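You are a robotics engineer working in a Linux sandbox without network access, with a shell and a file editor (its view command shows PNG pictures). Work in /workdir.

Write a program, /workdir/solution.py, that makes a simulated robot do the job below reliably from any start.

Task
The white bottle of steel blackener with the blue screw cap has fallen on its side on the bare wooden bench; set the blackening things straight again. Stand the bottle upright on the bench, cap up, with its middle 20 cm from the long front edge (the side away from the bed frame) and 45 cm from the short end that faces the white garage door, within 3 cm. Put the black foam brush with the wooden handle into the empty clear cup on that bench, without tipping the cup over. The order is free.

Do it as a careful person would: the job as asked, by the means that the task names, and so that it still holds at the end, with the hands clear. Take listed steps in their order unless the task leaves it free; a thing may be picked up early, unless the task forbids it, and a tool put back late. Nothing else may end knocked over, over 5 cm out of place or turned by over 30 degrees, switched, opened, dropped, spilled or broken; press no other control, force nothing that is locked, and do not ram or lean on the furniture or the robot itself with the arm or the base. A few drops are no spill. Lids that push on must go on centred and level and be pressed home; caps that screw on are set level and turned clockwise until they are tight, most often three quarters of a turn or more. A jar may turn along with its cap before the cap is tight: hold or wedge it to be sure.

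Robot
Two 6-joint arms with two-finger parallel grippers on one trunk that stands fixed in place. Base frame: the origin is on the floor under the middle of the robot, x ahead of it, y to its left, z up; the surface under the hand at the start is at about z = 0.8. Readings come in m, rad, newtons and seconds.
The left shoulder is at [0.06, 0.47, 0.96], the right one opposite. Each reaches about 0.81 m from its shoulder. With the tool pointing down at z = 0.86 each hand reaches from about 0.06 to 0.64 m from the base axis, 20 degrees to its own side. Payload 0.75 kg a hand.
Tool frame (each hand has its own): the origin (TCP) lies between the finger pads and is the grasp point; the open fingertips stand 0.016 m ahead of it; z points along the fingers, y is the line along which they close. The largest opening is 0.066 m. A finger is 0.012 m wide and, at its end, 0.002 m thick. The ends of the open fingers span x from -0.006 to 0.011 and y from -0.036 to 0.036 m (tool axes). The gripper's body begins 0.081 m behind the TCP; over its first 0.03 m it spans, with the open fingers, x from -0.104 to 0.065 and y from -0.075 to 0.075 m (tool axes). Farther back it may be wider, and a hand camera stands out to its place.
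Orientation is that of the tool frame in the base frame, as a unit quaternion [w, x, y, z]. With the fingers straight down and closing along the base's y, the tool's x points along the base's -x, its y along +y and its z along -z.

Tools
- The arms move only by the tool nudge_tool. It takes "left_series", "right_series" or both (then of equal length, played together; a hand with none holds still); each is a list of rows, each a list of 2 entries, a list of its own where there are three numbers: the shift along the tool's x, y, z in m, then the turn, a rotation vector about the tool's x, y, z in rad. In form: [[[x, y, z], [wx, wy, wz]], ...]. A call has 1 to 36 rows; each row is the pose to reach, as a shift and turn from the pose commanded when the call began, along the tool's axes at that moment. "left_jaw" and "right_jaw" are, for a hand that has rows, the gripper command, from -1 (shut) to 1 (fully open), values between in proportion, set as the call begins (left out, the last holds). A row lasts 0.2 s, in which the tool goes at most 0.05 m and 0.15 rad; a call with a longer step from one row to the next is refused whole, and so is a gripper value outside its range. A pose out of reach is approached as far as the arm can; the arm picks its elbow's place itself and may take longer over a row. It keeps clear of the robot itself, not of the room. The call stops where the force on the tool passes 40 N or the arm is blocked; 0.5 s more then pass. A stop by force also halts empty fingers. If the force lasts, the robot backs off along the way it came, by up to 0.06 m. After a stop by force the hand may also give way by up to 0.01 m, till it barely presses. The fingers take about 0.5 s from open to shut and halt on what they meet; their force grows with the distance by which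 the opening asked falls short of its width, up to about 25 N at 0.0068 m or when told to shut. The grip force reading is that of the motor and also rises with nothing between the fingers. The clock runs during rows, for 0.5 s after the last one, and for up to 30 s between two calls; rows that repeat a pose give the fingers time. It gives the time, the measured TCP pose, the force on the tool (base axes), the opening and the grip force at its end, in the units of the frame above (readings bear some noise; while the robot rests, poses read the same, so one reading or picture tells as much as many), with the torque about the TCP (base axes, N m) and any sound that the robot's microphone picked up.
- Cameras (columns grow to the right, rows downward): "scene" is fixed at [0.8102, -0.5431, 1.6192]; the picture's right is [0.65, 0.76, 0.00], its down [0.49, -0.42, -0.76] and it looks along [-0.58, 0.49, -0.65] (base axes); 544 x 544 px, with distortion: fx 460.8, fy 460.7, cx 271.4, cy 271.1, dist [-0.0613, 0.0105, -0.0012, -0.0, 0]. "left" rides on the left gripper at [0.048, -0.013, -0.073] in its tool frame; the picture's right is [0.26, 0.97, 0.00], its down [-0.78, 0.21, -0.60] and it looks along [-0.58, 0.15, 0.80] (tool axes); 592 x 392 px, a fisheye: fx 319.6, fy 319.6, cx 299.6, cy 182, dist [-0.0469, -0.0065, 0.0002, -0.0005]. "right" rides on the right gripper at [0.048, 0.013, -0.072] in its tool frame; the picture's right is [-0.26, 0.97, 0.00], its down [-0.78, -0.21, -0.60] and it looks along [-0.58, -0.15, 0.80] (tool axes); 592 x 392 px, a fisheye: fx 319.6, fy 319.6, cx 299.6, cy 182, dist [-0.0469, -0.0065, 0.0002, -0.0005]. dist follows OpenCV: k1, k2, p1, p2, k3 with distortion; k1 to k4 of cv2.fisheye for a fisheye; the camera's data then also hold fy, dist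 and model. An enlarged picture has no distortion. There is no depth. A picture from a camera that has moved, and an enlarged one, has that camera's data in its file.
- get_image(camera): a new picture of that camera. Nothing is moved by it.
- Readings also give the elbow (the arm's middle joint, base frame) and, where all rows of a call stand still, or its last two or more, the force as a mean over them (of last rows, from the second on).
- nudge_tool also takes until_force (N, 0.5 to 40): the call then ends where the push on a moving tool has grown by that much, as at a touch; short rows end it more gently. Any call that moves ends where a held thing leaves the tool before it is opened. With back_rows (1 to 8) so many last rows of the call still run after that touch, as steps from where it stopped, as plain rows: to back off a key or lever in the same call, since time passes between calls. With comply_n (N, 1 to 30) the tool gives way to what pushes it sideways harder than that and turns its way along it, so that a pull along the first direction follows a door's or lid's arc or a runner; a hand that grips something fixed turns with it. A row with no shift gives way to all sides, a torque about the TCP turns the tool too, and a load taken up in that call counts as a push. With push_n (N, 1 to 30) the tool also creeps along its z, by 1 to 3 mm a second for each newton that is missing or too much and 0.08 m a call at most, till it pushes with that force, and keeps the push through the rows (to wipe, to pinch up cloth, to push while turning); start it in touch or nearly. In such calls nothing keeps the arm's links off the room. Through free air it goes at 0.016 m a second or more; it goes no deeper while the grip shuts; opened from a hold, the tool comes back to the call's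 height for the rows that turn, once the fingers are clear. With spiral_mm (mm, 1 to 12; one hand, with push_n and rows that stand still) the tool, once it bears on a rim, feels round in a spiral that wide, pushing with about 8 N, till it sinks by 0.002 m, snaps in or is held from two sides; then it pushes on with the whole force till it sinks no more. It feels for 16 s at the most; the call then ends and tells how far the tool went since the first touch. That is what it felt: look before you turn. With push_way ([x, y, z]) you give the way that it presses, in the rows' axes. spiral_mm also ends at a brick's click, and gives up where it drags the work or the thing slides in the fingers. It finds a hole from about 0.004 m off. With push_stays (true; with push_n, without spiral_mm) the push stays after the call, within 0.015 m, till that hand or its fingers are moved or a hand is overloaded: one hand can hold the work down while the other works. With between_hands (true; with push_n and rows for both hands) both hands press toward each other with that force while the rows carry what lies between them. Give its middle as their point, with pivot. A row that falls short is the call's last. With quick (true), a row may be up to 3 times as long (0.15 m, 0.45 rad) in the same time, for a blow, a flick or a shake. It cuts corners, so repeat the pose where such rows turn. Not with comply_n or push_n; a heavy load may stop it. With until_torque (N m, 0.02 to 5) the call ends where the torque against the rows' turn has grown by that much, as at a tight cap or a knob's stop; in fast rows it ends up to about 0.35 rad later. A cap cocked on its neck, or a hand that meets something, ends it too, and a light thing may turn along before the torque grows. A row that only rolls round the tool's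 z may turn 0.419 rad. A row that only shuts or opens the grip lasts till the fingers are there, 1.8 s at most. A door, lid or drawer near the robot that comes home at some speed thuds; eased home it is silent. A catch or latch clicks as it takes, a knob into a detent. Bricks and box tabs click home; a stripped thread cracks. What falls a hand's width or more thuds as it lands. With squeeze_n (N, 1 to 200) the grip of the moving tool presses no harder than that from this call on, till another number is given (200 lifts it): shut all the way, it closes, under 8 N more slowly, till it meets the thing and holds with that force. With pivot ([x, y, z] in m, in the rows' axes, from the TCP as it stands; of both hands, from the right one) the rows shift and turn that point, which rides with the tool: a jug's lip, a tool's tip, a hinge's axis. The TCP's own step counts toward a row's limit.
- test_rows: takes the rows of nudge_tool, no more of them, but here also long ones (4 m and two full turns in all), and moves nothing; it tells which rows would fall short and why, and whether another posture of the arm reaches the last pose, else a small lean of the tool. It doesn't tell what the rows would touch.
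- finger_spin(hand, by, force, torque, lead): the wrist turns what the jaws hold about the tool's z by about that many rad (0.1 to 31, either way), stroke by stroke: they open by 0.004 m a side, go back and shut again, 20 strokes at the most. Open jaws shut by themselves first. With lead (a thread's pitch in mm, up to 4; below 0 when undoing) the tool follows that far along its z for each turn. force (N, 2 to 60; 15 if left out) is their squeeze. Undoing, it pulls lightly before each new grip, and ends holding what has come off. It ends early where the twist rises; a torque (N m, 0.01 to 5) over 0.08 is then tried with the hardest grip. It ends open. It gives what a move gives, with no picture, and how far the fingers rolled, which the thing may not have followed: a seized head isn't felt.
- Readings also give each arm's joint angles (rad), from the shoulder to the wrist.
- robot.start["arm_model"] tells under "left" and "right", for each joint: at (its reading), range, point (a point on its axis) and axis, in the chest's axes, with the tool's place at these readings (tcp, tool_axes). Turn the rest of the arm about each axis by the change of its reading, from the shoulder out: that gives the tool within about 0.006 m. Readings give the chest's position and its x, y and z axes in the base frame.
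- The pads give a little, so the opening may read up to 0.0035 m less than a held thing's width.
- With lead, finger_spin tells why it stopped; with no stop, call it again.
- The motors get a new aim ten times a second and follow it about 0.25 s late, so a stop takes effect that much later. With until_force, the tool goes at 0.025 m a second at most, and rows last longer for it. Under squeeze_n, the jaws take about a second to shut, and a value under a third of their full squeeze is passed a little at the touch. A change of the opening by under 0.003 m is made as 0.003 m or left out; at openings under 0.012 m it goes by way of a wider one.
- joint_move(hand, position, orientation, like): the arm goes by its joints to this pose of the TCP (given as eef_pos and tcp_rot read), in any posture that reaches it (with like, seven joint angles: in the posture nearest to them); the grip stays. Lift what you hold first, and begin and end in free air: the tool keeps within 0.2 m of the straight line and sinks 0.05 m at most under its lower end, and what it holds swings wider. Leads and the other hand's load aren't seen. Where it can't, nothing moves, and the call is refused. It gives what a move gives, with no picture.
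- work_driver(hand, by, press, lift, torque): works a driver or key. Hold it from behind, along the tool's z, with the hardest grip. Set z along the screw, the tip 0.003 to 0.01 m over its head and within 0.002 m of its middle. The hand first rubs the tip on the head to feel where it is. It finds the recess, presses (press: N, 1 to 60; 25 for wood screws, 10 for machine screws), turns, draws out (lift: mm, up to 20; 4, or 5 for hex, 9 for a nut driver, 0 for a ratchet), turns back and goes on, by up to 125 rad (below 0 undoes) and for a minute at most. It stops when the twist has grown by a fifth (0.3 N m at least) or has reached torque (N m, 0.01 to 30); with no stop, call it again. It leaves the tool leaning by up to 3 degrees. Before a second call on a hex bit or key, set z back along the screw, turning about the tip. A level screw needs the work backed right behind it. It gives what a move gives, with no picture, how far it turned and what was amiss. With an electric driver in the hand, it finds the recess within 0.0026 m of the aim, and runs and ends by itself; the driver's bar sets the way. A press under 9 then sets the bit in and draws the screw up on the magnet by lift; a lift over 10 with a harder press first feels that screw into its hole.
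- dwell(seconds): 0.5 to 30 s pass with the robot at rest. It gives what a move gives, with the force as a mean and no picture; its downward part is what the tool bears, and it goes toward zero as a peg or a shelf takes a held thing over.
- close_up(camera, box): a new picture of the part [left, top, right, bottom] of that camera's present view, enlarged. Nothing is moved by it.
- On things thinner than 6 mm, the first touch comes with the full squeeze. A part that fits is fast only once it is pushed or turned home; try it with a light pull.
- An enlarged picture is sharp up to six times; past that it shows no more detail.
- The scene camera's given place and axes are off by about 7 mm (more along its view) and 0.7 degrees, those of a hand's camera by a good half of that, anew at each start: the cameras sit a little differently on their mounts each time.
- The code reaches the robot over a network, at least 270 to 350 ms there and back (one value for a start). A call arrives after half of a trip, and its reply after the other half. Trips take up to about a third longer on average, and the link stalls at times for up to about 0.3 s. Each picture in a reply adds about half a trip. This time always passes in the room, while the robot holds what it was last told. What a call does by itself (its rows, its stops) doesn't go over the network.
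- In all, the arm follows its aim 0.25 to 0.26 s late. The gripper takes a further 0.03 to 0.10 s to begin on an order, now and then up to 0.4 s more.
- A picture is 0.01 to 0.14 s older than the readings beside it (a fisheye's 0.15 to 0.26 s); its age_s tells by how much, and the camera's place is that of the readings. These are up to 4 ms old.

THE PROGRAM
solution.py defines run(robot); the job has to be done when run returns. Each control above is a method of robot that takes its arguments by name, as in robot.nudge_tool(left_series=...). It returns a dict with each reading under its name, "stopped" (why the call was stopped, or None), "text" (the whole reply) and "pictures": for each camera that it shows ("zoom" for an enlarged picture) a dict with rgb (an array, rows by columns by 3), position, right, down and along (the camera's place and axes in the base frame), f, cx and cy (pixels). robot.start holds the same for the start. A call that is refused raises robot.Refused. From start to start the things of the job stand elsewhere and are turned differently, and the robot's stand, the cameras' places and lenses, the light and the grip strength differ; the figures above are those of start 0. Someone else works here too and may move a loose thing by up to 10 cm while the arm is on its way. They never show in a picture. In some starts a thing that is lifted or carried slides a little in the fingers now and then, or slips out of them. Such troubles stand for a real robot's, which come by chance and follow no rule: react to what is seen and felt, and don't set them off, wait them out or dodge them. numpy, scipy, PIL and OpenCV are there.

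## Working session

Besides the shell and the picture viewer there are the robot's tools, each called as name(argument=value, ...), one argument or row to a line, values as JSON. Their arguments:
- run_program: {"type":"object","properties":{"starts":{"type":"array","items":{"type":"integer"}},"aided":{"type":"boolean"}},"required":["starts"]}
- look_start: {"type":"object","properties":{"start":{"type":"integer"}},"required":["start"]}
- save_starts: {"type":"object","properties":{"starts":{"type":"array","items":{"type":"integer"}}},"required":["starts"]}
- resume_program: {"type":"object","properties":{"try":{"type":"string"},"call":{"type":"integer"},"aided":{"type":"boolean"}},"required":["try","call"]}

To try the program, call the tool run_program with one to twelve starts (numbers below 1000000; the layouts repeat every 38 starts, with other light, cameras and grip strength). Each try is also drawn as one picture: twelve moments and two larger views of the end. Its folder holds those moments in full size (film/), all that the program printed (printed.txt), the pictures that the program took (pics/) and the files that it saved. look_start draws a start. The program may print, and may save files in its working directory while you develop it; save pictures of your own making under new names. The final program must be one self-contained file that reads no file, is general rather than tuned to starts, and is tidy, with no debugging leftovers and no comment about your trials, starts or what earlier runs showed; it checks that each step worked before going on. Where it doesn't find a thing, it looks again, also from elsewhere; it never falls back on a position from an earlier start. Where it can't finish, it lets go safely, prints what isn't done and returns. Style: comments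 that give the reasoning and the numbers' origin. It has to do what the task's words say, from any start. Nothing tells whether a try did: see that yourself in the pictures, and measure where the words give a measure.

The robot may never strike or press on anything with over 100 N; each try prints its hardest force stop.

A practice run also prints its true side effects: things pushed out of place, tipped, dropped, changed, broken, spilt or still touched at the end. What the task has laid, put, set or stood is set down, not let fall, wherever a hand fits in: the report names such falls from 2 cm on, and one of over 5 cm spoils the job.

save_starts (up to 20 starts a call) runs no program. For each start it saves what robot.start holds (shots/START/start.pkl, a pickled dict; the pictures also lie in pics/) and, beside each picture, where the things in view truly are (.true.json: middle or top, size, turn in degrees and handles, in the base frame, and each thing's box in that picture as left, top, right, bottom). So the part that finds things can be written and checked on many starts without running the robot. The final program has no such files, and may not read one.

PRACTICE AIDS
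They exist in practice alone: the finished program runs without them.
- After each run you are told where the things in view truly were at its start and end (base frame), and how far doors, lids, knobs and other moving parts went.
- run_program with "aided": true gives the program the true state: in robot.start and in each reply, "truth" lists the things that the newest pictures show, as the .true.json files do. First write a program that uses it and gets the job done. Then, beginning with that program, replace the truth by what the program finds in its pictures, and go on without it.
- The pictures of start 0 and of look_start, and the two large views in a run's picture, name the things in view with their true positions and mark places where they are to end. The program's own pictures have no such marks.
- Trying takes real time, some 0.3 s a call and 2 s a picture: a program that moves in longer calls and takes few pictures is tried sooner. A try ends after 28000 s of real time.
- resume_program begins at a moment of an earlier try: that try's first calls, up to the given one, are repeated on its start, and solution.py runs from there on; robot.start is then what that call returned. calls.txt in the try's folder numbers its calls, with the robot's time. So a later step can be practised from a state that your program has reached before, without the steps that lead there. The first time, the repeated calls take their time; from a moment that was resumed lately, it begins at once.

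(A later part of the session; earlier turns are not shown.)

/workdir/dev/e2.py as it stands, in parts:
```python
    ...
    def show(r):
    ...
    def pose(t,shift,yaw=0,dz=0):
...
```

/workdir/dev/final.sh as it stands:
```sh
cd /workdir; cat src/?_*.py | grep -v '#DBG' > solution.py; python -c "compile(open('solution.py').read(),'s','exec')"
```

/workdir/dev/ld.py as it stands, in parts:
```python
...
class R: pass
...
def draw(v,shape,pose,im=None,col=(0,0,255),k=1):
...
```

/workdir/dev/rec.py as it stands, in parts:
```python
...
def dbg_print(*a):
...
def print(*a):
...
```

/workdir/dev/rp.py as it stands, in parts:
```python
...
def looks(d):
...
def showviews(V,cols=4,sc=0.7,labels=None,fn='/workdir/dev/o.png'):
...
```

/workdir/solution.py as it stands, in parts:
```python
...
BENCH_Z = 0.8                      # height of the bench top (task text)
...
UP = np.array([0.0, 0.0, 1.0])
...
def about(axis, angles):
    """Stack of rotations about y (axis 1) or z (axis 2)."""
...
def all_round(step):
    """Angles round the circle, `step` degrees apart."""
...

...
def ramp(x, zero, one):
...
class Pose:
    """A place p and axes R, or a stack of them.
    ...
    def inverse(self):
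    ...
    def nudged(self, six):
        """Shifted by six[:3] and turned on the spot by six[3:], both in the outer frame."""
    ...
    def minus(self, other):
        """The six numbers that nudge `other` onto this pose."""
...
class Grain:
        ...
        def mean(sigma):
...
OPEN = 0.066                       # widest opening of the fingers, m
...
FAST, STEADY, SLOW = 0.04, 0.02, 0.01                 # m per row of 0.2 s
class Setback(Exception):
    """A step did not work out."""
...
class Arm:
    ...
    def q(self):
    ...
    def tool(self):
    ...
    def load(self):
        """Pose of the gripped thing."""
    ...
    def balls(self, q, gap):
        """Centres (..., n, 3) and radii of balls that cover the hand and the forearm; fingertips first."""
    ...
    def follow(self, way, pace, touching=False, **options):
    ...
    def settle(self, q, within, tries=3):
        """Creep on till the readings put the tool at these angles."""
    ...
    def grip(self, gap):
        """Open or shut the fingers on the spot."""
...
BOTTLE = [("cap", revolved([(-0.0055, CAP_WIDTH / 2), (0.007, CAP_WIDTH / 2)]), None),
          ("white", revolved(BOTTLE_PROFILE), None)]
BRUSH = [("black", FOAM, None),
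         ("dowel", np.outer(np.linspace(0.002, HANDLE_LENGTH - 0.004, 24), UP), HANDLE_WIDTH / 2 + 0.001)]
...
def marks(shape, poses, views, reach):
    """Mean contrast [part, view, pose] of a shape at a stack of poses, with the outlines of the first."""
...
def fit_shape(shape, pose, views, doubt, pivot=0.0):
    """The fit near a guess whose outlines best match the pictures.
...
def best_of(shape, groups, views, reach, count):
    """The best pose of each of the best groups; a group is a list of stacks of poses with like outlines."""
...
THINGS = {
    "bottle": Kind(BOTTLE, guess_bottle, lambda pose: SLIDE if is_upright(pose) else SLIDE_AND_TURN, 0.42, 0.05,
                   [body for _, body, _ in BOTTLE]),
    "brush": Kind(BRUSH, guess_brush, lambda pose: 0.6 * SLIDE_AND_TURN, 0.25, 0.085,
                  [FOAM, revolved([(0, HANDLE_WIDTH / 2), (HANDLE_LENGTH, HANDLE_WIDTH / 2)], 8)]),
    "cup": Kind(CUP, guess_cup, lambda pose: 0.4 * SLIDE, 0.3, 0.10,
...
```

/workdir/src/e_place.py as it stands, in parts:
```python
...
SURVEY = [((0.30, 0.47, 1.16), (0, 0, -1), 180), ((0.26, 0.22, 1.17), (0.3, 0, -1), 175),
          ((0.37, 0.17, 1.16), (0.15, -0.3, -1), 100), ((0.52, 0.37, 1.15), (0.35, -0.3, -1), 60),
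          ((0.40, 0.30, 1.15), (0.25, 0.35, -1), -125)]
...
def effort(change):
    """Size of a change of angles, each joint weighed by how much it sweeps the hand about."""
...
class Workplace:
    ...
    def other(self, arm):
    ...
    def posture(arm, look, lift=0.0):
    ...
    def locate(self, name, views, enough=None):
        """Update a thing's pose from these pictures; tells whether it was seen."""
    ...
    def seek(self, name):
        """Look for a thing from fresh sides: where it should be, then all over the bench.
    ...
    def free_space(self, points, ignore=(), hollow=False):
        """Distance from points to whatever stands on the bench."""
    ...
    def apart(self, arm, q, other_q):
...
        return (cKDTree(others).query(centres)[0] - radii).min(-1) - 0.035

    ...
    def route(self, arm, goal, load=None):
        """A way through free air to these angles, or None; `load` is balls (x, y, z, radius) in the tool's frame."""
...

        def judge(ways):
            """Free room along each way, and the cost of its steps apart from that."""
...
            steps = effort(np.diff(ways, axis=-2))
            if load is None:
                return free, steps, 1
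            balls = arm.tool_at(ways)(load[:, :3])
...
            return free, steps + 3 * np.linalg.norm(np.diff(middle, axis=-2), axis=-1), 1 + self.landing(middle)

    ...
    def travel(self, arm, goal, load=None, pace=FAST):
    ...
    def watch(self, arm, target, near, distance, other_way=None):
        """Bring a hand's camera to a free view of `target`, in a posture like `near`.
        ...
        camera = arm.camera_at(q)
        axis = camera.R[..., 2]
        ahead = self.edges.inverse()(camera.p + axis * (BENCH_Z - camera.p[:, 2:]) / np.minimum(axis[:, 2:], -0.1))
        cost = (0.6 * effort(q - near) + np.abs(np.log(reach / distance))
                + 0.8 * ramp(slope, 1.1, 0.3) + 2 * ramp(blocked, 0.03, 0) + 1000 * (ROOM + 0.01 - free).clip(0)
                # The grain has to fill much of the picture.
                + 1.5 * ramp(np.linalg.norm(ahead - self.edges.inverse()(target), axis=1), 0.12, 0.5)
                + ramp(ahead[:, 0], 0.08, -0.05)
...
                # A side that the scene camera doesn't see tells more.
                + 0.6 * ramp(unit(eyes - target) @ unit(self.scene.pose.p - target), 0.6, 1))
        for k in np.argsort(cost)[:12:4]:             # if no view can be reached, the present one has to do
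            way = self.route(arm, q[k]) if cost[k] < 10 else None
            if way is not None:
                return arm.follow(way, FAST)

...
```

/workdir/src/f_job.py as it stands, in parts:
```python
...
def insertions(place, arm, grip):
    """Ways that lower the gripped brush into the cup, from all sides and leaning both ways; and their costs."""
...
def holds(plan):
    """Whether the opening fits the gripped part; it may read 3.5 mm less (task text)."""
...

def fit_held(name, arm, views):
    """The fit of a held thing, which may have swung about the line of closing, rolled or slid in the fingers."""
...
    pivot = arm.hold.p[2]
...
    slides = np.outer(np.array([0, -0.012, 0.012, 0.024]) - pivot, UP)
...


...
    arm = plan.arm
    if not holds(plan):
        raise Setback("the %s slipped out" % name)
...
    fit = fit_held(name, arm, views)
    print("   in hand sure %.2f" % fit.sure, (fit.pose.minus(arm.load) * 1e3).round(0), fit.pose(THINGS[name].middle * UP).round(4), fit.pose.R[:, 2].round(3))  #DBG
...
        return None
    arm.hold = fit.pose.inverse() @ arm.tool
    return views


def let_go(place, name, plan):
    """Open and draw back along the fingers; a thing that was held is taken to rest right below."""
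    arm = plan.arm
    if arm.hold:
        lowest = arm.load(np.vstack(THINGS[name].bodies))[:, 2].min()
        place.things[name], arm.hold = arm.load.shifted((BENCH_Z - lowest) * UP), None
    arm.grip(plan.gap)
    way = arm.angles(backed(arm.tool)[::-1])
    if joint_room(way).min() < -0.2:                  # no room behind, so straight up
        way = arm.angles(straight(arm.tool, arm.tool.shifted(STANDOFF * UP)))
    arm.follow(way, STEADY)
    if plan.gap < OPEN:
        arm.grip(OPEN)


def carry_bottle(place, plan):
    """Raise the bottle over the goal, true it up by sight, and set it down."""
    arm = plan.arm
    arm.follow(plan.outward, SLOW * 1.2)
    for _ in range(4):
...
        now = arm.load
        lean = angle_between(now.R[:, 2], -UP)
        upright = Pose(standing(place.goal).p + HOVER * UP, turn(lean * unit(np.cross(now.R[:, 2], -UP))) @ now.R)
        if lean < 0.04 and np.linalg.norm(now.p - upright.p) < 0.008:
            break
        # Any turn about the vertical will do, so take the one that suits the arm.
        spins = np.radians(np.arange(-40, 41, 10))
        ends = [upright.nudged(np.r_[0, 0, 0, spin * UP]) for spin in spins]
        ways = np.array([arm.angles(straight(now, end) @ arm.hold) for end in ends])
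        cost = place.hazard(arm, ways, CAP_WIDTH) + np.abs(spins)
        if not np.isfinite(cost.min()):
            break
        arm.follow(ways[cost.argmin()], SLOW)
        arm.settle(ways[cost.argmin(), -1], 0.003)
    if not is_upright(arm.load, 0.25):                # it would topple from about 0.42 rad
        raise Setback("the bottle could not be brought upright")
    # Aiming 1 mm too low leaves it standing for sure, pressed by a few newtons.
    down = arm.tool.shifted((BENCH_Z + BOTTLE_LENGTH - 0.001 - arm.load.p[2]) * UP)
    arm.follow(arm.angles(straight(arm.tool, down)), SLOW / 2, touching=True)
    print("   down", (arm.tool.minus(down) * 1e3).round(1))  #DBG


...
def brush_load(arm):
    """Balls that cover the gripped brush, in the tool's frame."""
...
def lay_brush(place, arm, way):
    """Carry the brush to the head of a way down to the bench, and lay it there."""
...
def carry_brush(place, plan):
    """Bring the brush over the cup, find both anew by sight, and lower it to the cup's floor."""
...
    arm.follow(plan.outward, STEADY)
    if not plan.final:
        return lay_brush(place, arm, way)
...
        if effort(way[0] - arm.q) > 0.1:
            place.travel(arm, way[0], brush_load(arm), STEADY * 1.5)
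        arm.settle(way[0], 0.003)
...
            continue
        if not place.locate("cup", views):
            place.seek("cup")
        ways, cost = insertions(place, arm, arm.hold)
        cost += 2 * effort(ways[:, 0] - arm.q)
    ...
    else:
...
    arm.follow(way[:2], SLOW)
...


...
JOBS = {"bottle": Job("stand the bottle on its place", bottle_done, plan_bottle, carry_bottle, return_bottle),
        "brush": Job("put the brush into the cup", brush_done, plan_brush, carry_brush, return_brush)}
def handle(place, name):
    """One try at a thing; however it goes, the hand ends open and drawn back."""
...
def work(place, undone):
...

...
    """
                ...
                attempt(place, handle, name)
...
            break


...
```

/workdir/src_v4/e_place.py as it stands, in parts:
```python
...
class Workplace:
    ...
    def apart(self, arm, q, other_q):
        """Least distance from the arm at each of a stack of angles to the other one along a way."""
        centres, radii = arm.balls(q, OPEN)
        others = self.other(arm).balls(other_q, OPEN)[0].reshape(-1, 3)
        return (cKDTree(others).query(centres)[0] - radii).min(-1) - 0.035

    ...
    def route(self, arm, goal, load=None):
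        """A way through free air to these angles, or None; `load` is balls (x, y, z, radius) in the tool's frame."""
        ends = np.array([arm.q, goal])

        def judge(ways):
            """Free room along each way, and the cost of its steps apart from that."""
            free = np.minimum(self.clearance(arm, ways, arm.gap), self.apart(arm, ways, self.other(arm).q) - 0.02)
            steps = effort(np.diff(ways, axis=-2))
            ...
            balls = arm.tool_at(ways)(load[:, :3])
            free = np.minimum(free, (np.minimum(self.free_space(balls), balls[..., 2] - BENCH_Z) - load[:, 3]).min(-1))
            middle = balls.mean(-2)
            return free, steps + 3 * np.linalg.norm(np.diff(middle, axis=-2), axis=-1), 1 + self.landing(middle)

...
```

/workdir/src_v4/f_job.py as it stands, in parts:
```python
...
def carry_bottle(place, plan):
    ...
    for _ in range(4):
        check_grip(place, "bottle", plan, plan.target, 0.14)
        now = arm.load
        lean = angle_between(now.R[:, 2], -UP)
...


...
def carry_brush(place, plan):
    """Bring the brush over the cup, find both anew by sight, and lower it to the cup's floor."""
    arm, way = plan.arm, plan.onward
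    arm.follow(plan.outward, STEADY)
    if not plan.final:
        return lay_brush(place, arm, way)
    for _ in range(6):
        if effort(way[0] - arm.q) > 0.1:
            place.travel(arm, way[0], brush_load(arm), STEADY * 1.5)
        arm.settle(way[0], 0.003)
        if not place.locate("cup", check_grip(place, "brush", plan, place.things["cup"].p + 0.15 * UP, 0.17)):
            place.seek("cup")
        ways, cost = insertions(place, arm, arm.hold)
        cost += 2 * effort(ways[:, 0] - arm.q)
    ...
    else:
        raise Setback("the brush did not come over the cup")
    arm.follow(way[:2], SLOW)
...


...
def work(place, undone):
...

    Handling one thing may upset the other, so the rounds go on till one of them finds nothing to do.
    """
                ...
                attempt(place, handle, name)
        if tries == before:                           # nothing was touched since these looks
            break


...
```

```bash
cd /workdir && grep -n "def fit_held" src/f_job.py && python - <<'EOF'
def sub(f,old,new):
    s=open(f).read();assert s.count(old)==1,(f,old,s.count(old));open(f,'w').write(s.replace(old,new))
f='/workdir/src/f_job.py';s=open(f).read()
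a=s.index('def fit_held');b=s.index('def let_go')
new='''def fit_held(name, arm, views):
    """The fit of a held thing, which may have swung about the line of closing, rolled or slid in the fingers."""
    # The fingers hide the cap and much of the handle. The bottle hangs by its weight and looks alike all round.
    shape, most, rolls, unsure_roll = ((BOTTLE[1:], 0.6, [0], 0.05) if name == "bottle"
                                       else (BRUSH[:1], 1.2, all_round(30)[:6], 0.15))
    pivot = arm.hold.p[2]
    swings = np.outer(np.arange(-most, most + 0.01, 0.06), np.r_[0, 0, 0, arm.tool.R[:, 1]])
    slides = np.outer(np.array([0, -0.012, 0.012, 0.024]) - pivot, UP)
    groups = [[(arm.load @ Pose(pivot * UP)).nudged(swing) @ Pose(slides, about(2, roll)) for roll in rolls]
              for swing in swings]
    doubt = np.array([0.004, 0.004, 0.004, 0.05, 0.05, unsure_roll])
    guesses = [arm.load] + best_of(shape, groups, views, 0.008, 4)
    return max((fit_shape(shape, guess, views, doubt, pivot) for guess in guesses), key=lambda fit: fit.marks.sum())


def check_grip(place, name, plan, radius, enough):
    """Measure the grip anew with the other cameras; gives their pictures, or None if the thing doesn't show."""
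    arm = plan.arm
    if not holds(plan):
        raise Setback("the %s slipped out" % name)
    views = place.look(plan.target, radius, [place.other(arm)])
    fit = fit_held(name, arm, views)
    print("   in hand sure %.2f" % fit.sure, (fit.pose.minus(arm.load) * 1e3).round(0), fit.pose(THINGS[name].middle * UP).round(4), fit.pose.R[:, 2].round(3))  #DBG
    if fit.sure < enough:
        return None
    arm.hold = fit.pose.inverse() @ arm.tool
    return views


'''
open(f,'w').write(s[:a]+new+s[b:])
sub(f,'''        check_grip(place, "bottle", plan, plan.target, 0.14)
''','''        check_grip(place, "bottle", plan, 0.14, 0.3)  # white on bright wood scores as little as that
''')
sub(f,'''    arm, way = plan.arm, plan.onward
    arm.follow(plan.outward, STEADY)
    if not plan.final:
        return lay_brush(place, arm, way)
    for _ in range(6):
        if effort(way[0] - arm.q) > 0.1:
            place.travel(arm, way[0], brush_load(arm), STEADY * 1.5)
        arm.settle(way[0], 0.003)
        if not place.locate("cup", check_grip(place, "brush", plan, place.things["cup"].p + 0.15 * UP, 0.17)):
            place.seek("cup")
''','''    arm, other, way = plan.arm, place.other(plan.arm), plan.onward
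    arm.follow(plan.outward, STEADY)
    if not plan.final:
        return lay_brush(place, arm, way)
    for look in 2 * SURVEY[:0:-1]:
        if effort(way[0] - arm.q) > 0.1:
            place.travel(arm, way[0], brush_load(arm), STEADY * 1.5)
        arm.settle(way[0], 0.003)
        plan = plan._replace(target=place.things["cup"].p + 0.15 * UP)
        views = check_grip(place, "brush", plan, 0.17, 0.42)       # most chance likenesses score less
        if not views:                                 # lowered unseen, it might miss the cup
            place.watch(other, plan.target, place.posture(other, look), 0.33, way)
            continue
        if not place.locate("cup", views):
            place.seek("cup")
''')
sub(f,'raise Setback("the brush did not come over the cup")','raise Setback("the brush was not seen to come over the cup")')
sub(f,'''        if tries == before:                           # nothing was touched since these looks
''','''        if tries == before and not any(undone.values()):       # all was seen done, and not touched since
''')
sub(f,"so the rounds go on till one of them finds nothing to do.","so the rounds go on till one of them finds all done.")
g='/workdir/src/e_place.py'
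sub(g,'''        """Least distance from the arm at each of a stack of angles to the other one along a way."""
        centres, radii = arm.balls(q, OPEN)
        others = self.other(arm).balls(other_q, OPEN)[0].reshape(-1, 3)
''','''        """Least distance from the arm at each of a stack of angles to the other one along a way, and to its load."""
        (centres, radii), other = arm.balls(q, OPEN), self.other(arm)
        others = other.balls(other_q, OPEN)[0].reshape(-1, 3)
        if other.hold:                                # both things are about 0.17 m long
            others = np.vstack([others, other.load(np.outer((0.05, 0.10, 0.15), UP))])
''')
sub(g,'''        ends = np.array([arm.q, goal])

''','''        ends, other = np.array([arm.q, goal]), self.other(arm)
        others = cKDTree(other.balls(other.q, OPEN)[0])

''')
sub(g,"self.apart(arm, ways, self.other(arm).q) - 0.02)","self.apart(arm, ways, other.q) - 0.02)")
sub(g,'''            free = np.minimum(free, (np.minimum(self.free_space(balls), balls[..., 2] - BENCH_Z) - load[:, 3]).min(-1))
            middle = balls.mean(-2)
''','''            room = np.min([self.free_space(balls), balls[..., 2] - BENCH_Z, others.query(balls)[0] - 0.042], axis=0)
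            free, middle = np.minimum(free, (room - load[:, 3]).min(-1)), balls.mean(-2)
''')
sub(g,'''                # A side that the scene camera doesn't see tells more.
''','''                # With the elbow nearly straight, the joints' friction reads as up to 35 N and may stop a move.
                + 0.8 * ramp(q[:, 2], 0.9, 0.6)
                # A side that the scene camera doesn't see tells more.
''')
EOF
sh dev/final.sh && awk 'length>120' solution.py; python -m pyflakes solution.py 2>&1 | head; diff dev/final_v2.py solution.py
```

```text
246:def fit_held(name, arm, views):
python3.13: No module named pyflakes
1276,1278c1276,1280
<         """Least distance from the arm at each of a stack of angles to the other one along a way."""
<         centres, radii = arm.balls(q, OPEN)
<         others = self.other(arm).balls(other_q, OPEN)[0].reshape(-1, 3)
---
>         """Least distance from the arm at each of a stack of angles to the other one along a way, and to its load."""
>         (centres, radii), other = arm.balls(q, OPEN), self.other(arm)
>         others = other.balls(other_q, OPEN)[0].reshape(-1, 3)
>         if other.hold:                                # both things are about 0.17 m long
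>             others = np.vstack([others, other.load(np.outer((0.05, 0.10, 0.15), UP))])
1301c1303,1304
<         ends = np.array([arm.q, goal])
---
>         ends, other = np.array([arm.q, goal]), self.other(arm)
>         others = cKDTree(other.balls(other.q, OPEN)[0])
1305c1308
<             free = np.minimum(self.clearance(arm, ways, arm.gap), self.apart(arm, ways, self.other(arm).q) - 0.02)
---
>             free = np.minimum(self.clearance(arm, ways, arm.gap), self.apart(arm, ways, other.q) - 0.02)
1310,1311c1313,1314
<             free = np.minimum(free, (np.minimum(self.free_space(balls), balls[..., 2] - BENCH_Z) - load[:, 3]).min(-1))
<             middle = balls.mean(-2)
---
>             room = np.min([self.free_space(balls), balls[..., 2] - BENCH_Z, others.query(balls)[0] - 0.042], axis=0)
>             free, middle = np.minimum(free, (room - load[:, 3]).min(-1)), balls.mean(-2)
1369a1373,1374
>                 # With the elbow nearly straight, the joints' friction reads as up to 35 N and may stop a move.
>                 + 0.8 * ramp(q[:, 2], 0.9, 0.6)
1615,1616c1620,1636
< def check_grip(place, name, plan, target, radius):
<     """Measure the grip anew with the other cameras, since a thing may turn or slide in it; gives their pictures."""
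---
> def fit_held(name, arm, views):
>     """The fit of a held thing, which may have swung about the line of closing, rolled or slid in the fingers."""
>     # The fingers hide the cap and much of the handle. The bottle hangs by its weight and looks alike all round.
>     shape, most, rolls, unsure_roll = ((BOTTLE[1:], 0.6, [0], 0.05) if name == "bottle"
>                                        else (BRUSH[:1], 1.2, all_round(30)[:6], 0.15))
>     pivot = arm.hold.p[2]
>     swings = np.outer(np.arange(-most, most + 0.01, 0.06), np.r_[0, 0, 0, arm.tool.R[:, 1]])
>     slides = np.outer(np.array([0, -0.012, 0.012, 0.024]) - pivot, UP)
>     groups = [[(arm.load @ Pose(pivot * UP)).nudged(swing) @ Pose(slides, about(2, roll)) for roll in rolls]
>               for swing in swings]
>     doubt = np.array([0.004, 0.004, 0.004, 0.05, 0.05, unsure_roll])
>     guesses = [arm.load] + best_of(shape, groups, views, 0.008, 4)
>     return max((fit_shape(shape, guess, views, doubt, pivot) for guess in guesses), key=lambda fit: fit.marks.sum())
> 
> 
> def check_grip(place, name, plan, radius, enough):
>     """Measure the grip anew with the other cameras; gives their pictures, or None if the thing doesn't show."""
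1618,1627d1637
<     part, pivot = (BOTTLE[1], 0.0) if name == "bottle" else (BRUSH[0], BRUSH_HOLD)
<     views = place.look(target, radius, [place.other(arm)])
<     at = arm.load @ Pose(pivot * UP)
<     guesses = [at.nudged(np.r_[0, 0, 0, a * arm.tool.R[:, 1]]) @ Pose((slid - pivot) * UP)
<                for a in np.arange(-0.6, 0.61, 0.06) for slid in (-0.012, 0, 0.012, 0.024)]
<     guesses.sort(key=lambda guess: -marks([part], guess[None], views, 0.008).sum())
<     doubt = np.r_[[0.004] * 3, [0.05] * 3]
<     fit = Fit.best(fit_shape([part], guess, views, doubt, pivot) for guess in guesses[:2] + [arm.load])
<     if fit.sure > 0.3:
<         arm.hold = fit.pose.inverse() @ arm.tool
1629a1640,1644
>     views = place.look(plan.target, radius, [place.other(arm)])
>     fit = fit_held(name, arm, views)
>     if fit.sure < enough:
>         return None
>     arm.hold = fit.pose.inverse() @ arm.tool
1653c1668
<         check_grip(place, "bottle", plan, plan.target, 0.14)
---
>         check_grip(place, "bottle", plan, 0.14, 0.3)  # white on bright wood scores as little as that
1698c1713
<     arm, way = plan.arm, plan.onward
---
>     arm, other, way = plan.arm, place.other(plan.arm), plan.onward
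1702c1717
<     for _ in range(6):
---
>     for look in 2 * SURVEY[:0:-1]:
1706c1721,1726
<         if not place.locate("cup", check_grip(place, "brush", plan, place.things["cup"].p + 0.15 * UP, 0.17)):
---
>         plan = plan._replace(target=place.things["cup"].p + 0.15 * UP)
>         views = check_grip(place, "brush", plan, 0.17, 0.42)       # most chance likenesses score less
>         if not views:                                 # lowered unseen, it might miss the cup
>             place.watch(other, plan.target, place.posture(other, look), 0.33, way)
>             continue
>         if not place.locate("cup", views):
1717c1737
<         raise Setback("the brush did not come over the cup")
---
>         raise Setback("the brush was not seen to come over the cup")
1774c1794
<     Handling one thing may upset the other, so the rounds go on till one of them finds nothing to do.
---
>     Handling one thing may upset the other, so the rounds go on till one of them finds all done.
1787c1807
<         if tries == before:                           # nothing was touched since these looks
---
>         if tries == before and not any(undone.values()):       # all was seen done, and not touched since
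```

```bash
cd /workdir && python - <<'EOF'
def sub(f,old,new):
    s=open(f).read();assert s.count(old)==1,(f,old,s.count(old));open(f,'w').write(s.replace(old,new))
f='/workdir/src/f_job.py'
sub(f,"def check_grip(place, name, plan, radius, enough):","def check_grip(place, name, plan, target, radius, enough):")
sub(f,"views = place.look(plan.target, radius, [place.other(arm)])","views = place.look(target, radius, [place.other(arm)])")
sub(f,'''        check_grip(place, "bottle", plan, 0.14, 0.3)  # white on bright wood scores as little as that
''','''        check_grip(place, "bottle", plan, plan.target, 0.14, 0.3)      # white on bright wood scores that little
''')
sub(f,'''        plan = plan._replace(target=place.things["cup"].p + 0.15 * UP)
        views = check_grip(place, "brush", plan, 0.17, 0.42)       # most chance likenesses score less
''','''        target = place.things["cup"].p + 0.15 * UP
        views = check_grip(place, "brush", plan, target, 0.17, 0.42)   # most chance likenesses score less
''')
sub(f,"place.watch(other, plan.target, place.posture(other, look), 0.33, way)","place.watch(other, target, place.posture(other, look), 0.33, way)")
EOF
cat > dev/force_swing.py <<'EOF'

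# ---- test only: the program believes a wrong grip, and its first in-hand look fails
_n=[0,0]
def _carry2(place,plan):
    arm=plan.arm
    if plan.final and not _n[0]:
        _n[0]=1
        for sw,ro in((0.7,0.6),(-0.7,0.6),(0.7,-0.6),(-0.7,-0.6),(0.5,0),(-0.5,0)):
            load=arm.tool@plan.grip.inverse()
            fake=((load@Pose(0.03*UP)).nudged(np.r_[0,0,0,sw*arm.tool.R[:,1]])@Pose(-0.04*UP,about(2,ro))).inverse()@arm.tool
            ways,cost=insertions(place,arm,fake)
            if np.isfinite(cost.min()):
                dbg_print('FAKE',sw,ro);arm.hold=fake;plan=plan._replace(onward=ways[(cost+0.3*effort(ways[:,0]-arm.q)).argmin()]);break
    return carry_brush(place,plan)
JOBS['brush']=JOBS['brush']._replace(carry=_carry2)
_cg=check_grip
def check_grip(place,name,plan,*a):
    if name=='brush' and not _n[1]:
        _n[1]=1;dbg_print('FAKE unseen');return None
    return _cg(place,name,plan,*a)
EOF
sh dev/build.sh; cat dev/force_swing.py >> solution.py; python -c "compile(open('solution.py').read(),'s','exec')"; cat dev/sum.py
```

```text
import sys,re,glob,pickle,numpy as np
for d in sorted(sum([glob.glob('/workdir/runs/%s_start*'%a) for a in sys.argv[1:]],[]),key=lambda d:(d.split('/')[-1][:3],int(d.split('start')[1]))):
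    T=open(d+'/dbg.txt').read().split('\n');out=[]
    for l in T:
        n=l.split(']')[0][1:]
        if 'before settling' in l:
            x=re.findall(r'-?\d+\.\d*',l.split('settling')[1]);out.append('%s@%s(%s,%s,%s F%s)'%(l.split('settling ')[1][:2],n,x[0],x[1],x[2],x[-1]))
        elif 'in hand' in l:
            x=re.findall(r'-?\d+\.\d*',l.split('sure')[1]);v=np.array(x[1:7],float);out.append('h%s/%dmm/%ddeg'%(x[0],np.linalg.norm(v[:3]),np.linalg.norm(v[3:])*0.0573))
        elif '>> Setback' in l:out.append('!%s:%s'%(n,'SLIP' if 'left the tool' in l else l.split('Setback: ')[1][:40]))
        elif 'in the cup sure' in l and float(l.split()[-1])>0.08:out.append('in'+l.split()[-1])
        elif '>> Not' in l:out.append('NOTDONE')
    print(d.split('/')[-1],' '.join(out))
```

run_program(
  starts=[7001,3,20,31,7006],
  aided=true,
)

```text
start 7001: the program ran to its end; ended at 440 s after 231 calls; force stops 1, the hardest at 48 N; side effects: none; picture: runs/036_start7001/film.png
truly, at the start (base frame, m): blackener bottle middle [0.523, 0.066, 0.835], turned 1.0 degrees; foam brush middle [0.372, -0.13, 0.808], turned 75.0 degrees; mixing cup middle [0.519, -0.216, 0.862], turned -84.0 degrees; steel centre leg middle [0.515, -0.095, 0.9], turned -90.0 degrees
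truly, at the end (base frame, m): blackener bottle middle [0.499, 0.201, 0.884], turned -127.0 degrees; foam brush middle [0.55, -0.21, 0.887], turned -134.0 degrees; mixing cup middle [0.528, -0.226, 0.862], turned -89.0 degrees; bottle cap middle [0.499, 0.201, 0.963], turned -127.0 degrees
Setback: the robot stopped: stopped in row 1 (right hand): the force on the tool passed its limit at 48 N (the readings are from after the stop); the commanded pose is now the measured one
Setback: the brush has been moved
Done: the bottle stands on its place and the brush is in the cup.

start 3: the program ran to its end; ended at 507 s after 238 calls; force stops 0; side effects: none; picture: runs/036_start3/film.png
truly, at the start (base frame, m): blackener bottle middle [0.523, 0.167, 0.835], turned 1.0 degrees; bare bench top top [0.705, 0.085, 0.8], turned -90.0 degrees; foam brush middle [0.377, -0.05, 0.808], turned 121.0 degrees; mixing cup middle [0.462, -0.214, 0.862], turned -105.0 degrees
truly, at the end (base frame, m): blackener bottle middle [0.505, 0.295, 0.884], turned -107.0 degrees; bare bench top top [0.705, 0.085, 0.8], turned -90.0 degrees; foam brush middle [0.489, -0.227, 0.888], turned 150.0 degrees; mixing cup middle [0.462, -0.214, 0.862], turned -105.0 degrees; bottle cap middle [0.505, 0.295, 0.963], turned -107.0 degrees
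Setback: the robot stopped: stopped in row 8 (left hand): the held thing left the tool; the commanded pose is now the measured one
Setback: the robot stopped: stopped in row 9 (left hand): the held thing left the tool; the commanded pose is now the measured one
Done: the bottle stands on its place and the brush is in the cup.

start 20: the program ran to its end; ended at 274 s after 124 calls; force stops 0; side effects: none; picture: runs/036_start20/film.png
truly, at the start (base frame, m): blackener bottle middle [0.573, 0.117, 0.835], turned 1.0 degrees; foam brush middle [0.401, -0.18, 0.808], turned -118.0 degrees; mixing cup middle [0.557, -0.266, 0.862], turned -12.0 degrees
truly, at the end (base frame, m): blackener bottle middle [0.556, 0.248, 0.884], turned -122.0 degrees; bare bench top top [0.755, 0.035, 0.8], turned -90.0 degrees; foam brush middle [0.557, -0.238, 0.887], turned -89.0 degrees; mixing cup middle [0.557, -0.266, 0.862], turned -12.0 degrees; bottle cap middle [0.556, 0.248, 0.963], turned -122.0 degrees
Done: the bottle stands on its place and the brush is in the cup.

start 31: the program ran to its end; ended at 418 s after 196 calls; force stops 0; side effects: none; picture: runs/036_start31/film.png
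truly, at the start (base frame, m): blackener bottle middle [0.523, 0.117, 0.835], turned 1.0 degrees; bare bench top top [0.705, 0.035, 0.8], turned -90.0 degrees; foam brush middle [0.385, -0.23, 0.808], turned -114.0 degrees; mixing cup middle [0.637, -0.142, 0.862], turned 0.0 degrees
truly, at the end (base frame, m): blackener bottle middle [0.506, 0.252, 0.884], turned -106.0 degrees; bare bench top top [0.705, 0.035, 0.8], turned -90.0 degrees; foam brush middle [0.654, -0.118, 0.888], turned -123.0 degrees; mixing cup middle [0.637, -0.143, 0.862], turned 0.0 degrees; bottle cap middle [0.506, 0.252, 0.963], turned -106.0 degrees
Setback: the brush has been moved
Done: the bottle stands on its place and the brush is in the cup.

start 7006: the program ran to its end; ended at 394 s after 197 calls; force stops 0; side effects: none; picture: runs/036_start7006/film.png
truly, at the start (base frame, m): blackener bottle middle [0.473, 0.217, 0.835], turned 1.0 degrees; bare bench top top [0.655, 0.135, 0.8], turned -90.0 degrees; foam brush middle [0.35, -0.001, 0.808], turned 102.0 degrees; mixing cup middle [0.46, -0.137, 0.862], turned -178.0 degrees; levelling foot middle [0.64, 0.13, 1.017], turned -90.0 degrees; steel centre leg middle [0.465, 0.055, 0.9], turned -90.0 degrees; bottle cap middle [0.473, 0.296, 0.835], turned 1.0 degrees; hammer-in insert middle [0.64, 0.13, 0.991], turned -90.0 degrees; hammer-in insert middle [0.58, -0.4, 0.819], turned -83.0 degrees
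truly, at the end (base frame, m): blackener bottle middle [0.453, 0.352, 0.884], turned -79.0 degrees; bare bench top top [0.655, 0.135, 0.8], turned -90.0 degrees; foam brush middle [0.482, -0.153, 0.887], turned 141.0 degrees; mixing cup middle [0.46, -0.137, 0.862], turned -178.0 degrees; bottle cap middle [0.453, 0.352, 0.963], turned -79.0 degrees; hammer-in insert middle [0.58, -0.4, 0.819], turned -83.0 degrees
Setback: the robot stopped: stopped in row 18 (left hand): the held thing left the tool; the commanded pose is now the measured one
Setback: the robot stopped: stopped in row 13 (left hand): the held thing left the tool; the commanded pose is now the measured one
Done: the bottle stands on its place and the brush is in the cup.
```

```bash
cd /workdir && sh dev/final.sh; python dev/sum.py 036; grep -v "fix \|old place" runs/036_start7001/dbg.txt | sed -n '/plan brush/,$p' | cut -c1-200; for s in 3 20 31 7006; do echo == $s; grep "FAKE\|in hand\|over cup\|in cup" runs/036_start$s/dbg.txt | sed -n '/FAKE/,$p' | cut -c1-160; done
```

```text
036_start3 bo@44(0.,-0.6,0.7 F4.6) !46:SLIP bo@76(1.2,-2.1,2.5 F4.7) !79:SLIP bo@111(1.4,-0.1,-0.1 F3.2) h0.48/7mm/15deg h0.53/2mm/3deg br@156(0.1,0.2,0.8 F9.6) br@190(0.3,-1.1,1. F10.5) h0.92/30mm/148deg h0.89/8mm/6deg h0.92/4mm/3deg in0.86 in0.73
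036_start20 bo@43(-0.7,-0.1,-1.3 F4.7) h0.53/6mm/5deg h0.57/1mm/0deg br@87(-1.,1.2,-0.1 F5.2) h0.70/27mm/148deg h0.78/6mm/2deg in0.68 in0.36
036_start31 bo@45(-0.3,-0.6,-0.3 F4.9) h0.49/5mm/3deg h0.49/8mm/1deg h0.49/5mm/1deg !85:the brush has been moved br@113(-0.,-0.1,2.5 F8.3) br@148(0.8,1.,2.2 F14.3) h0.61/31mm/150deg h0.73/3mm/4deg h0.67/5mm/1deg in0.88 in0.88
036_start7001 bo@44(0.3,0.8,-0.9 F5.3) h0.39/11mm/7deg h0.62/3mm/1deg bo@82(-0.,1.3,1.2 F5.8) h0.60/5mm/7deg h0.57/4mm/3deg h0.68/3mm/4deg h0.59/3mm/2deg br@135(-1.2,-2.4,2. F12.2) !137:the robot stopped: stopped in row 1 (rig !156:the brush has been moved br@184(0.8,-0.1,2.1 F9.6) h0.63/21mm/148deg h0.61/12mm/5deg h0.60/19mm/5deg h0.67/7mm/3deg in0.61 in0.85
036_start7006 bo@44(-1.7,0.1,-0.7 F4.9) !46:SLIP bo@74(1.,0.3,-0. F5.1) !76:SLIP bo@106(0.8,1.1,0.5 F6.2) h0.46/15mm/14deg h0.54/11mm/1deg h0.55/4mm/4deg br@158(0.2,0.2,1.1 F8.8) h0.75/26mm/145deg h0.68/3mm/1deg in0.84 in0.94
[115]    plan brush 0.91 right 15.0 True (1, 18) 0.03
[119]    brush sure 0.57 (array([ 0.348, -0.211,  0.808]), array([0.24, 0.97, 0.  ]))
[119]    plan brush 0.31 right 15.0 True (1, 18) 0.03
[122]    brush sure 0.55 (array([ 0.347, -0.212,  0.808]), array([0.24, 0.97, 0.  ]))
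[122]    plan brush 0.31 right 15.0 True (1, 18) 0.03
[126]    brush sure 0.54 (array([ 0.348, -0.213,  0.808]), array([0.24, 0.97, 0.  ]))
[129]    brush sure 0.48 (array([ 0.344, -0.211,  0.808]), array([0.26, 0.97, 0.  ]))
[132]    brush sure 0.50 (array([ 0.343, -0.211,  0.808]), array([0.27, 0.96, 0.  ]))
[135]    brush sure 0.05 (array([ 0.341, -0.21 ,  0.808]), array([0.28, 0.96, 0.  ]))
[135]    before settling brush [-1.2 -2.4  2.   1.1  7.3 -2.3] [-13.4, -11.8, 12.2]
[136]    at grasp [ 1.2 -0.7  1.7 -3.3 -1.8  4.8]
[137] STOP stopped in row 1 (right hand): the force on the tool passed its limit at 48 N (the readings are from after the stop); the commanded pose is now the measured one
[137]       TRUE foam brush [0.372, -0.128, 0.808] 76.0 0
[137] >> Setback: the robot stopped: stopped in row 1 (right hand): the force on the tool passed its limit at 48 N (the readings are from after the stop); the commanded pose is now the measured one
[145]    cup sure 0.49 (array([ 0.513, -0.213,  0.8  ]), array([0., 0., 1.]))
[145]    brush sure 0.66 (array([ 0.35 , -0.211,  0.808]), array([0.21, 0.98, 0.  ]))
[145]    plan brush 0.91 right 15.0 True (1, 18) 0.04
[149]    brush sure 0.57 (array([ 0.348, -0.21 ,  0.808]), array([0.22, 0.98, 0.  ]))
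[149]    plan brush 0.32 right 15.0 True (1, 18) 0.04
[152]    brush sure 0.55 (array([ 0.349, -0.21 ,  0.808]), array([0.21, 0.98, 0.  ]))
[152]    plan brush 0.32 right 15.0 True (1, 18) 0.04
[154]       TRUE foam brush [0.403, -0.189, 0.808] 77.0 0
[156]    brush sure 0.14 (array([ 0.383, -0.274,  0.808]), array([0.2 , 0.98, 0.  ]))
[156] >> Setback: the brush has been moved
[164]    cup sure 0.70 (array([ 0.514, -0.212,  0.8  ]), array([0., 0., 1.]))
[164]    brush sure 0.55 (array([ 0.382, -0.273,  0.808]), array([0.2 , 0.98, 0.  ]))
[164]    plan brush 1.04 right 30.0 False (1, 24) 0.12
[168]    brush sure 0.49 (array([ 0.377, -0.271,  0.808]), array([0.23, 0.97, 0.  ]))
[168]    plan brush 0.53 right 30.0 False (1, 24) 0.21
[171]    brush sure 0.29 (array([ 0.377, -0.271,  0.808]), array([0.24, 0.97, 0.  ]))
[171]    plan brush 0.52 right 30.0 False (1, 24) 0.2
[175]    brush sure 0.22 (array([ 0.379, -0.272,  0.808]), array([0.23, 0.97, 0.  ]))
[178]    brush sure 0.30 (array([ 0.379, -0.273,  0.808]), array([0.23, 0.97, 0.  ]))
[181]    brush sure 0.30 (array([ 0.379, -0.272,  0.808]), array([0.22, 0.97, 0.  ]))
[184]    brush sure 0.30 (array([ 0.378, -0.273,  0.808]), array([0.23, 0.97, 0.  ]))
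[184]    before settling brush [ 0.8 -0.1  2.1  0.1 -6.4 -1.3] [-16.0, -10.9, 9.6]
[184]    at grasp [ 0.8 -0.1  2.1  0.1 -6.4 -1.3]
[185]       TRUE foam brush [0.4, -0.188, 0.808] 77.0 0
[185]    gap 0.0087
[185] FAKE -0.7 0.6
[186]       TRUE foam brush [0.397, -0.19, 0.86] 77.0 0
[187]       TRUE foam brush [0.484, -0.252, 1.045] -114.0 62
[188]       TRUE foam brush [0.484, -0.248, 1.042] -113.0 62
[188] FAKE unseen
[192]    in hand sure 0.63 [    8.    14.   -14.   -91.  -382. -2553.] [ 0.478 -0.248  1.041] [-0.117 -0.442 -0.889]
[192]    cup sure 0.88 (array([ 0.513, -0.212,  0.8  ]), array([0., 0., 1.]))
[192]    over cup [ -48.8  -31.4  -10.2 -294.5   -4.9   42.1]
[193]       TRUE foam brush [0.531, -0.197, 1.046] -143.0 75
[196]    in hand sure 0.61 [ -3.   2. -12. -60. -23.  72.] [ 0.525 -0.2    1.034] [-0.104 -0.229 -0.968]
[196]    cup sure 0.83 (array([ 0.513, -0.213,  0.8  ]), array([0., 0., 1.]))
[196]    over cup [ -2.2   3.4 -13.5 -61.5 -15.4  75.7]
[197]       TRUE foam brush [0.534, -0.195, 1.053] -160.0 76
[198]       TRUE foam brush [0.534, -0.193, 1.057] -168.0 81
[201]    in hand sure 0.60 [ -4.  -3. -19.  -8. -95. -36.] [ 0.529 -0.202  1.028] [-0.045 -0.162 -0.986]
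[201]    cup sure 0.77 (array([ 0.513, -0.213,  0.8  ]), array([0., 0., 1.]))
[201]    over cup [ -8.3   2.1 -17.8 -14.6 -96.2 137.6]
[202]       TRUE foam brush [0.535, -0.194, 1.081] 177.0 78
[203]       TRUE foam brush [0.537, -0.193, 1.076] 179.0 77
[206]    in hand sure 0.67 [  5.   4.   4. -34. -23.  47.] [ 0.535 -0.2    1.051] [-0.129 -0.176 -0.976]
[206]    cup sure 0.88 (array([ 0.514, -0.213,  0.8  ]), array([0., 0., 1.]))
[206]    over cup [  4.2   4.6   4.1 -36.4 -23.7  45.8]
[207]       TRUE foam brush [0.534, -0.194, 1.04] 171.0 77
[208]       TRUE foam brush [0.532, -0.194, 1.046] 170.0 78
[209]       TRUE foam brush [0.527, -0.197, 0.929] 178.0 73
[209]       TRUE mixing cup [0.507, -0.202, 0.87] -84.0 15
[209]    in cup [ -1.   -0.7   8.4   6.8 -15.9  -4.8]
[210]       TRUE foam brush [0.55, -0.21, 0.887] -134.0 70
[210]       TRUE mixing cup [0.528, -0.226, 0.862] -89.0 0
[218]    cup sure 0.88 (array([ 0.522, -0.223,  0.8  ]), array([0., 0., 1.]))
[218]    brush sure 0.25 (array([ 0.555, -0.204,  0.972]), array([-0.15, -0.12, -0.98]))
[218]    in the cup sure 0.61
[224]    bottle sure 0.51 (array([0.493, 0.204, 0.965]), array([ 0.03,  0.03, -1.  ]))
[224]    bottle off [-0.006 -0.001  0.164]
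[229]    cup sure 0.87 (array([ 0.522, -0.222,  0.8  ]), array([0., 0., 1.]))
[229]    brush sure 0.22 (array([ 0.563, -0.191,  0.972]), array([-0.21, -0.21, -0.95]))
[229]    in the cup sure 0.85
[231] >> Done: the bottle stands on its place and the brush is in the cup.
[231] maxrss MB 551 cpu 102.115049
== 3
[191] FAKE 0.7 0.6
[194] FAKE unseen
[198]    in hand sure 0.92 [   17.   -10.   -23.  -392.    12. -2557.] [ 0.43 -0.19  1.03] [-0.45   0.034 -0.892]
[198]    over cup [-35.2  41.7 -20.  -33.9 287.3 219. ]
[205]    in hand sure 0.89 [ -1.  -2.   8.  88. -15.  72.] [ 0.482 -0.224  1.054] [-0.161  0.197 -0.967]
[205]    over cup [  -3.5   -3.6    6.5   76.9   -3.8 -104.7]
[211]    in hand sure 0.92 [ -1.   4.   0. -48. -47.  -4.] [ 0.488 -0.225  1.045] [-0.135  0.055 -0.989]
[211]    over cup [  0.    3.7  -1.6 -50.7 -45.9  -2.8]
[213]    in cup [  3.3  -3.3   6.9  13.2  -9.2 -13.7]
== 20
[88] FAKE 0.7 0.6
[91] FAKE unseen
[95]    in hand sure 0.70 [    3.    21.   -17.    50.  -462. -2546.] [ 0.546 -0.326  1.041] [ 0.123 -0.508 -0.852]
[95]    over cup [ -11.9  -54.6  -10.  -326.6 -120.2   33.7]
[99]    in hand sure 0.78 [ -3.   6.   1. -36. -21.   1.] [ 0.55  -0.252  1.049] [ 0.022 -0.251 -0.968]
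[99]    over cup [ -2.3   4.6   2.3 -43.9 -21.2   5.6]
[101]    in cup [ 0.9 -0.1  0.4 -6.3 -4.  -6.8]
== 31
[149] FAKE 0.7 0.6
[152] FAKE unseen
[156]    in hand sure 0.61 [   16.    20.   -19.  -236.  -433. -2575.] [ 0.601 -0.174  1.04 ] [-0.216 -0.492 -0.843]
[156]    over cup [ -41.2  -27.7  -10.  -359.9   90.7    5.6]
[160]    in hand sure 0.73 [-1. -2.  2. 37. -1. 67.] [ 0.648 -0.126  1.047] [-0.127 -0.142 -0.982]
[160]    over cup [   3.    -4.7   -0.4   26.5    6.2 -104.3]
[164]    in hand sure 0.67 [ -1.   4.  -3. -31.  -1.   6.] [ 0.644 -0.122  1.045] [-0.102 -0.205 -0.974]
[164]    over cup [ -1.    3.   -2.  -24.2  -1.8   4.7]
[168]    in cup [  0.6  -2.1  16.    2.7 -21.2  -9.4]
== 7006
[159] FAKE 0.7 0.6
[162] FAKE unseen
[166]    in hand sure 0.75 [   22.    -6.   -13.  -426.   139. -2498.] [ 0.422 -0.108  1.044] [-0.505  0.095 -0.858]
[166]    over cup [-34.   44.7  -5.5  52.6 338.2 261.7]
[170]    in hand sure 0.68 [-1. -3. -2. 21. -1. 16.] [ 0.474 -0.155  1.045] [-0.169  0.154 -0.974]
[170]    over cup [ 0.8 -2.3 -2.2 23.7  6.1 20.3]
[172]    in cup [-1.5  0.9  0.6  4.   0.5  5.9]
```

```bash
cd /workdir && grep "fix " runs/036_start7001/dbg.txt | sed -n '/\[1[1-3][0-9]\]\|\[1[7-9][0-9]\]\|\[20[0-9]\]/p' | cut -c1-150; cat > dev/t_v.py <<'EOF'
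exec(open('/workdir/dev/rp.py').read())
L=looks('/workdir/runs/036_start7001');ims=[];lab=[]
for k,(n,th,V) in enumerate(L):
    if 190<n<208:
        nxt=L[k+1][1]
        print(n,[v.pose.p for v in V],'tcp in brush',th['load'].inverse()(th['right'].p),'axis in tool',th['right'].R.T@th['load'].R[:,2])
        for v in (V[0],V[-1]):ims.append(draw(v,BRUSH,th['load']));lab.append(n)
showviews(ims,4,0.75,lab)
EOF
python dev/t_v.py
```

```text
[113]    fix left (array([ 0.5, -0.8, -1.7,  9.4,  3.3,  0.1]), np.int64(98), 0.7)
[115]    fix right (array([ 0. ,  0.3, -2.7, -1.8,  3.4,  0.5]), np.int64(90), 0.5)
[119]    fix right (array([ 0.6,  0.5, -1.3, -2.4,  0.9,  0.9]), np.int64(71), 0.3)
[122]    fix right (array([ 0.9,  0.5, -1.1,  0.5,  3.3,  4.9]), np.int64(59), 0.7)
[126]    fix right (array([ 1.9,  0.3, -1.6,  2.7,  2.7,  6.9]), np.int64(91), 0.6)
[129]    fix right (array([ 1.9, -0.7, -1.2,  3. ,  8.8,  8.7]), np.int64(69), 0.8)
[132]    fix right (array([ 1.5, -0.3, -0.3,  0.3, 10.4,  5.6]), np.int64(56), 0.9)
[135]    fix right (array([ 1.5,  1.1,  2.9, -3.9, 26.4,  3.2]), np.int64(36), 1.3)
[171]    fix right (array([-1.7,  0.2, -1.2,  0.1,  9. ,  4. ]), np.int64(75), 1.0)
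[175]    fix right (array([-1.9, -3.8,  0.8, 26.8,  4.2,  5.9]), np.int64(42), 2.1)
[178]    fix right (array([ -2.9,   2.7,  -0.8, -17.1,  -7.5,   5.5]), np.int64(27), 2.9)
[181]    fix right (array([-2.4, -1.8, -0.1, 18.5, -1.3,  4.1]), np.int64(10), 5.7)
[184]    fix right None
[191]    fix left (array([ 1.3, -1.8,  0.8,  4.5,  0.5,  0.7]), np.int64(175), 0.4)
[195]    fix left (array([ 2.2, -1.5,  1.5,  0.3, -1.3,  1.8]), np.int64(179), 0.4)
[200]    fix left (array([ 2.7, -1.8,  1.3, -0.5, -1.3,  2.5]), np.int64(139), 0.5)
[205]    fix left (array([ 2.9, -1.8,  0.6, -0.8, -0.8,  3.7]), np.int64(186), 0.4)
192 [array([0.019, 0.515, 1.806]), array([ 0.398, -0.011,  1.194]), array([ 0.398, -0.011,  1.194])] tcp in brush [ 0.    -0.     0.031] axis in tool [ 0.34 -0.    0.94]
196 [array([0.019, 0.515, 1.806]), array([ 0.399, -0.011,  1.195]), array([ 0.399, -0.011,  1.195])] tcp in brush [-0.003  0.003  0.02 ] axis in tool [ 0.82  -0.058  0.57 ]
201 [array([0.019, 0.515, 1.806]), array([ 0.4  , -0.011,  1.195]), array([ 0.4  , -0.011,  1.195])] tcp in brush [-0.006  0.005  0.009] axis in tool [ 0.832 -0.128  0.539]
206 [array([0.019, 0.515, 1.806]), array([ 0.401, -0.012,  1.194]), array([ 0.401, -0.012,  1.194])] tcp in brush [-0.003  0.008 -0.01 ] axis in tool [ 0.792 -0.196  0.578]
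```

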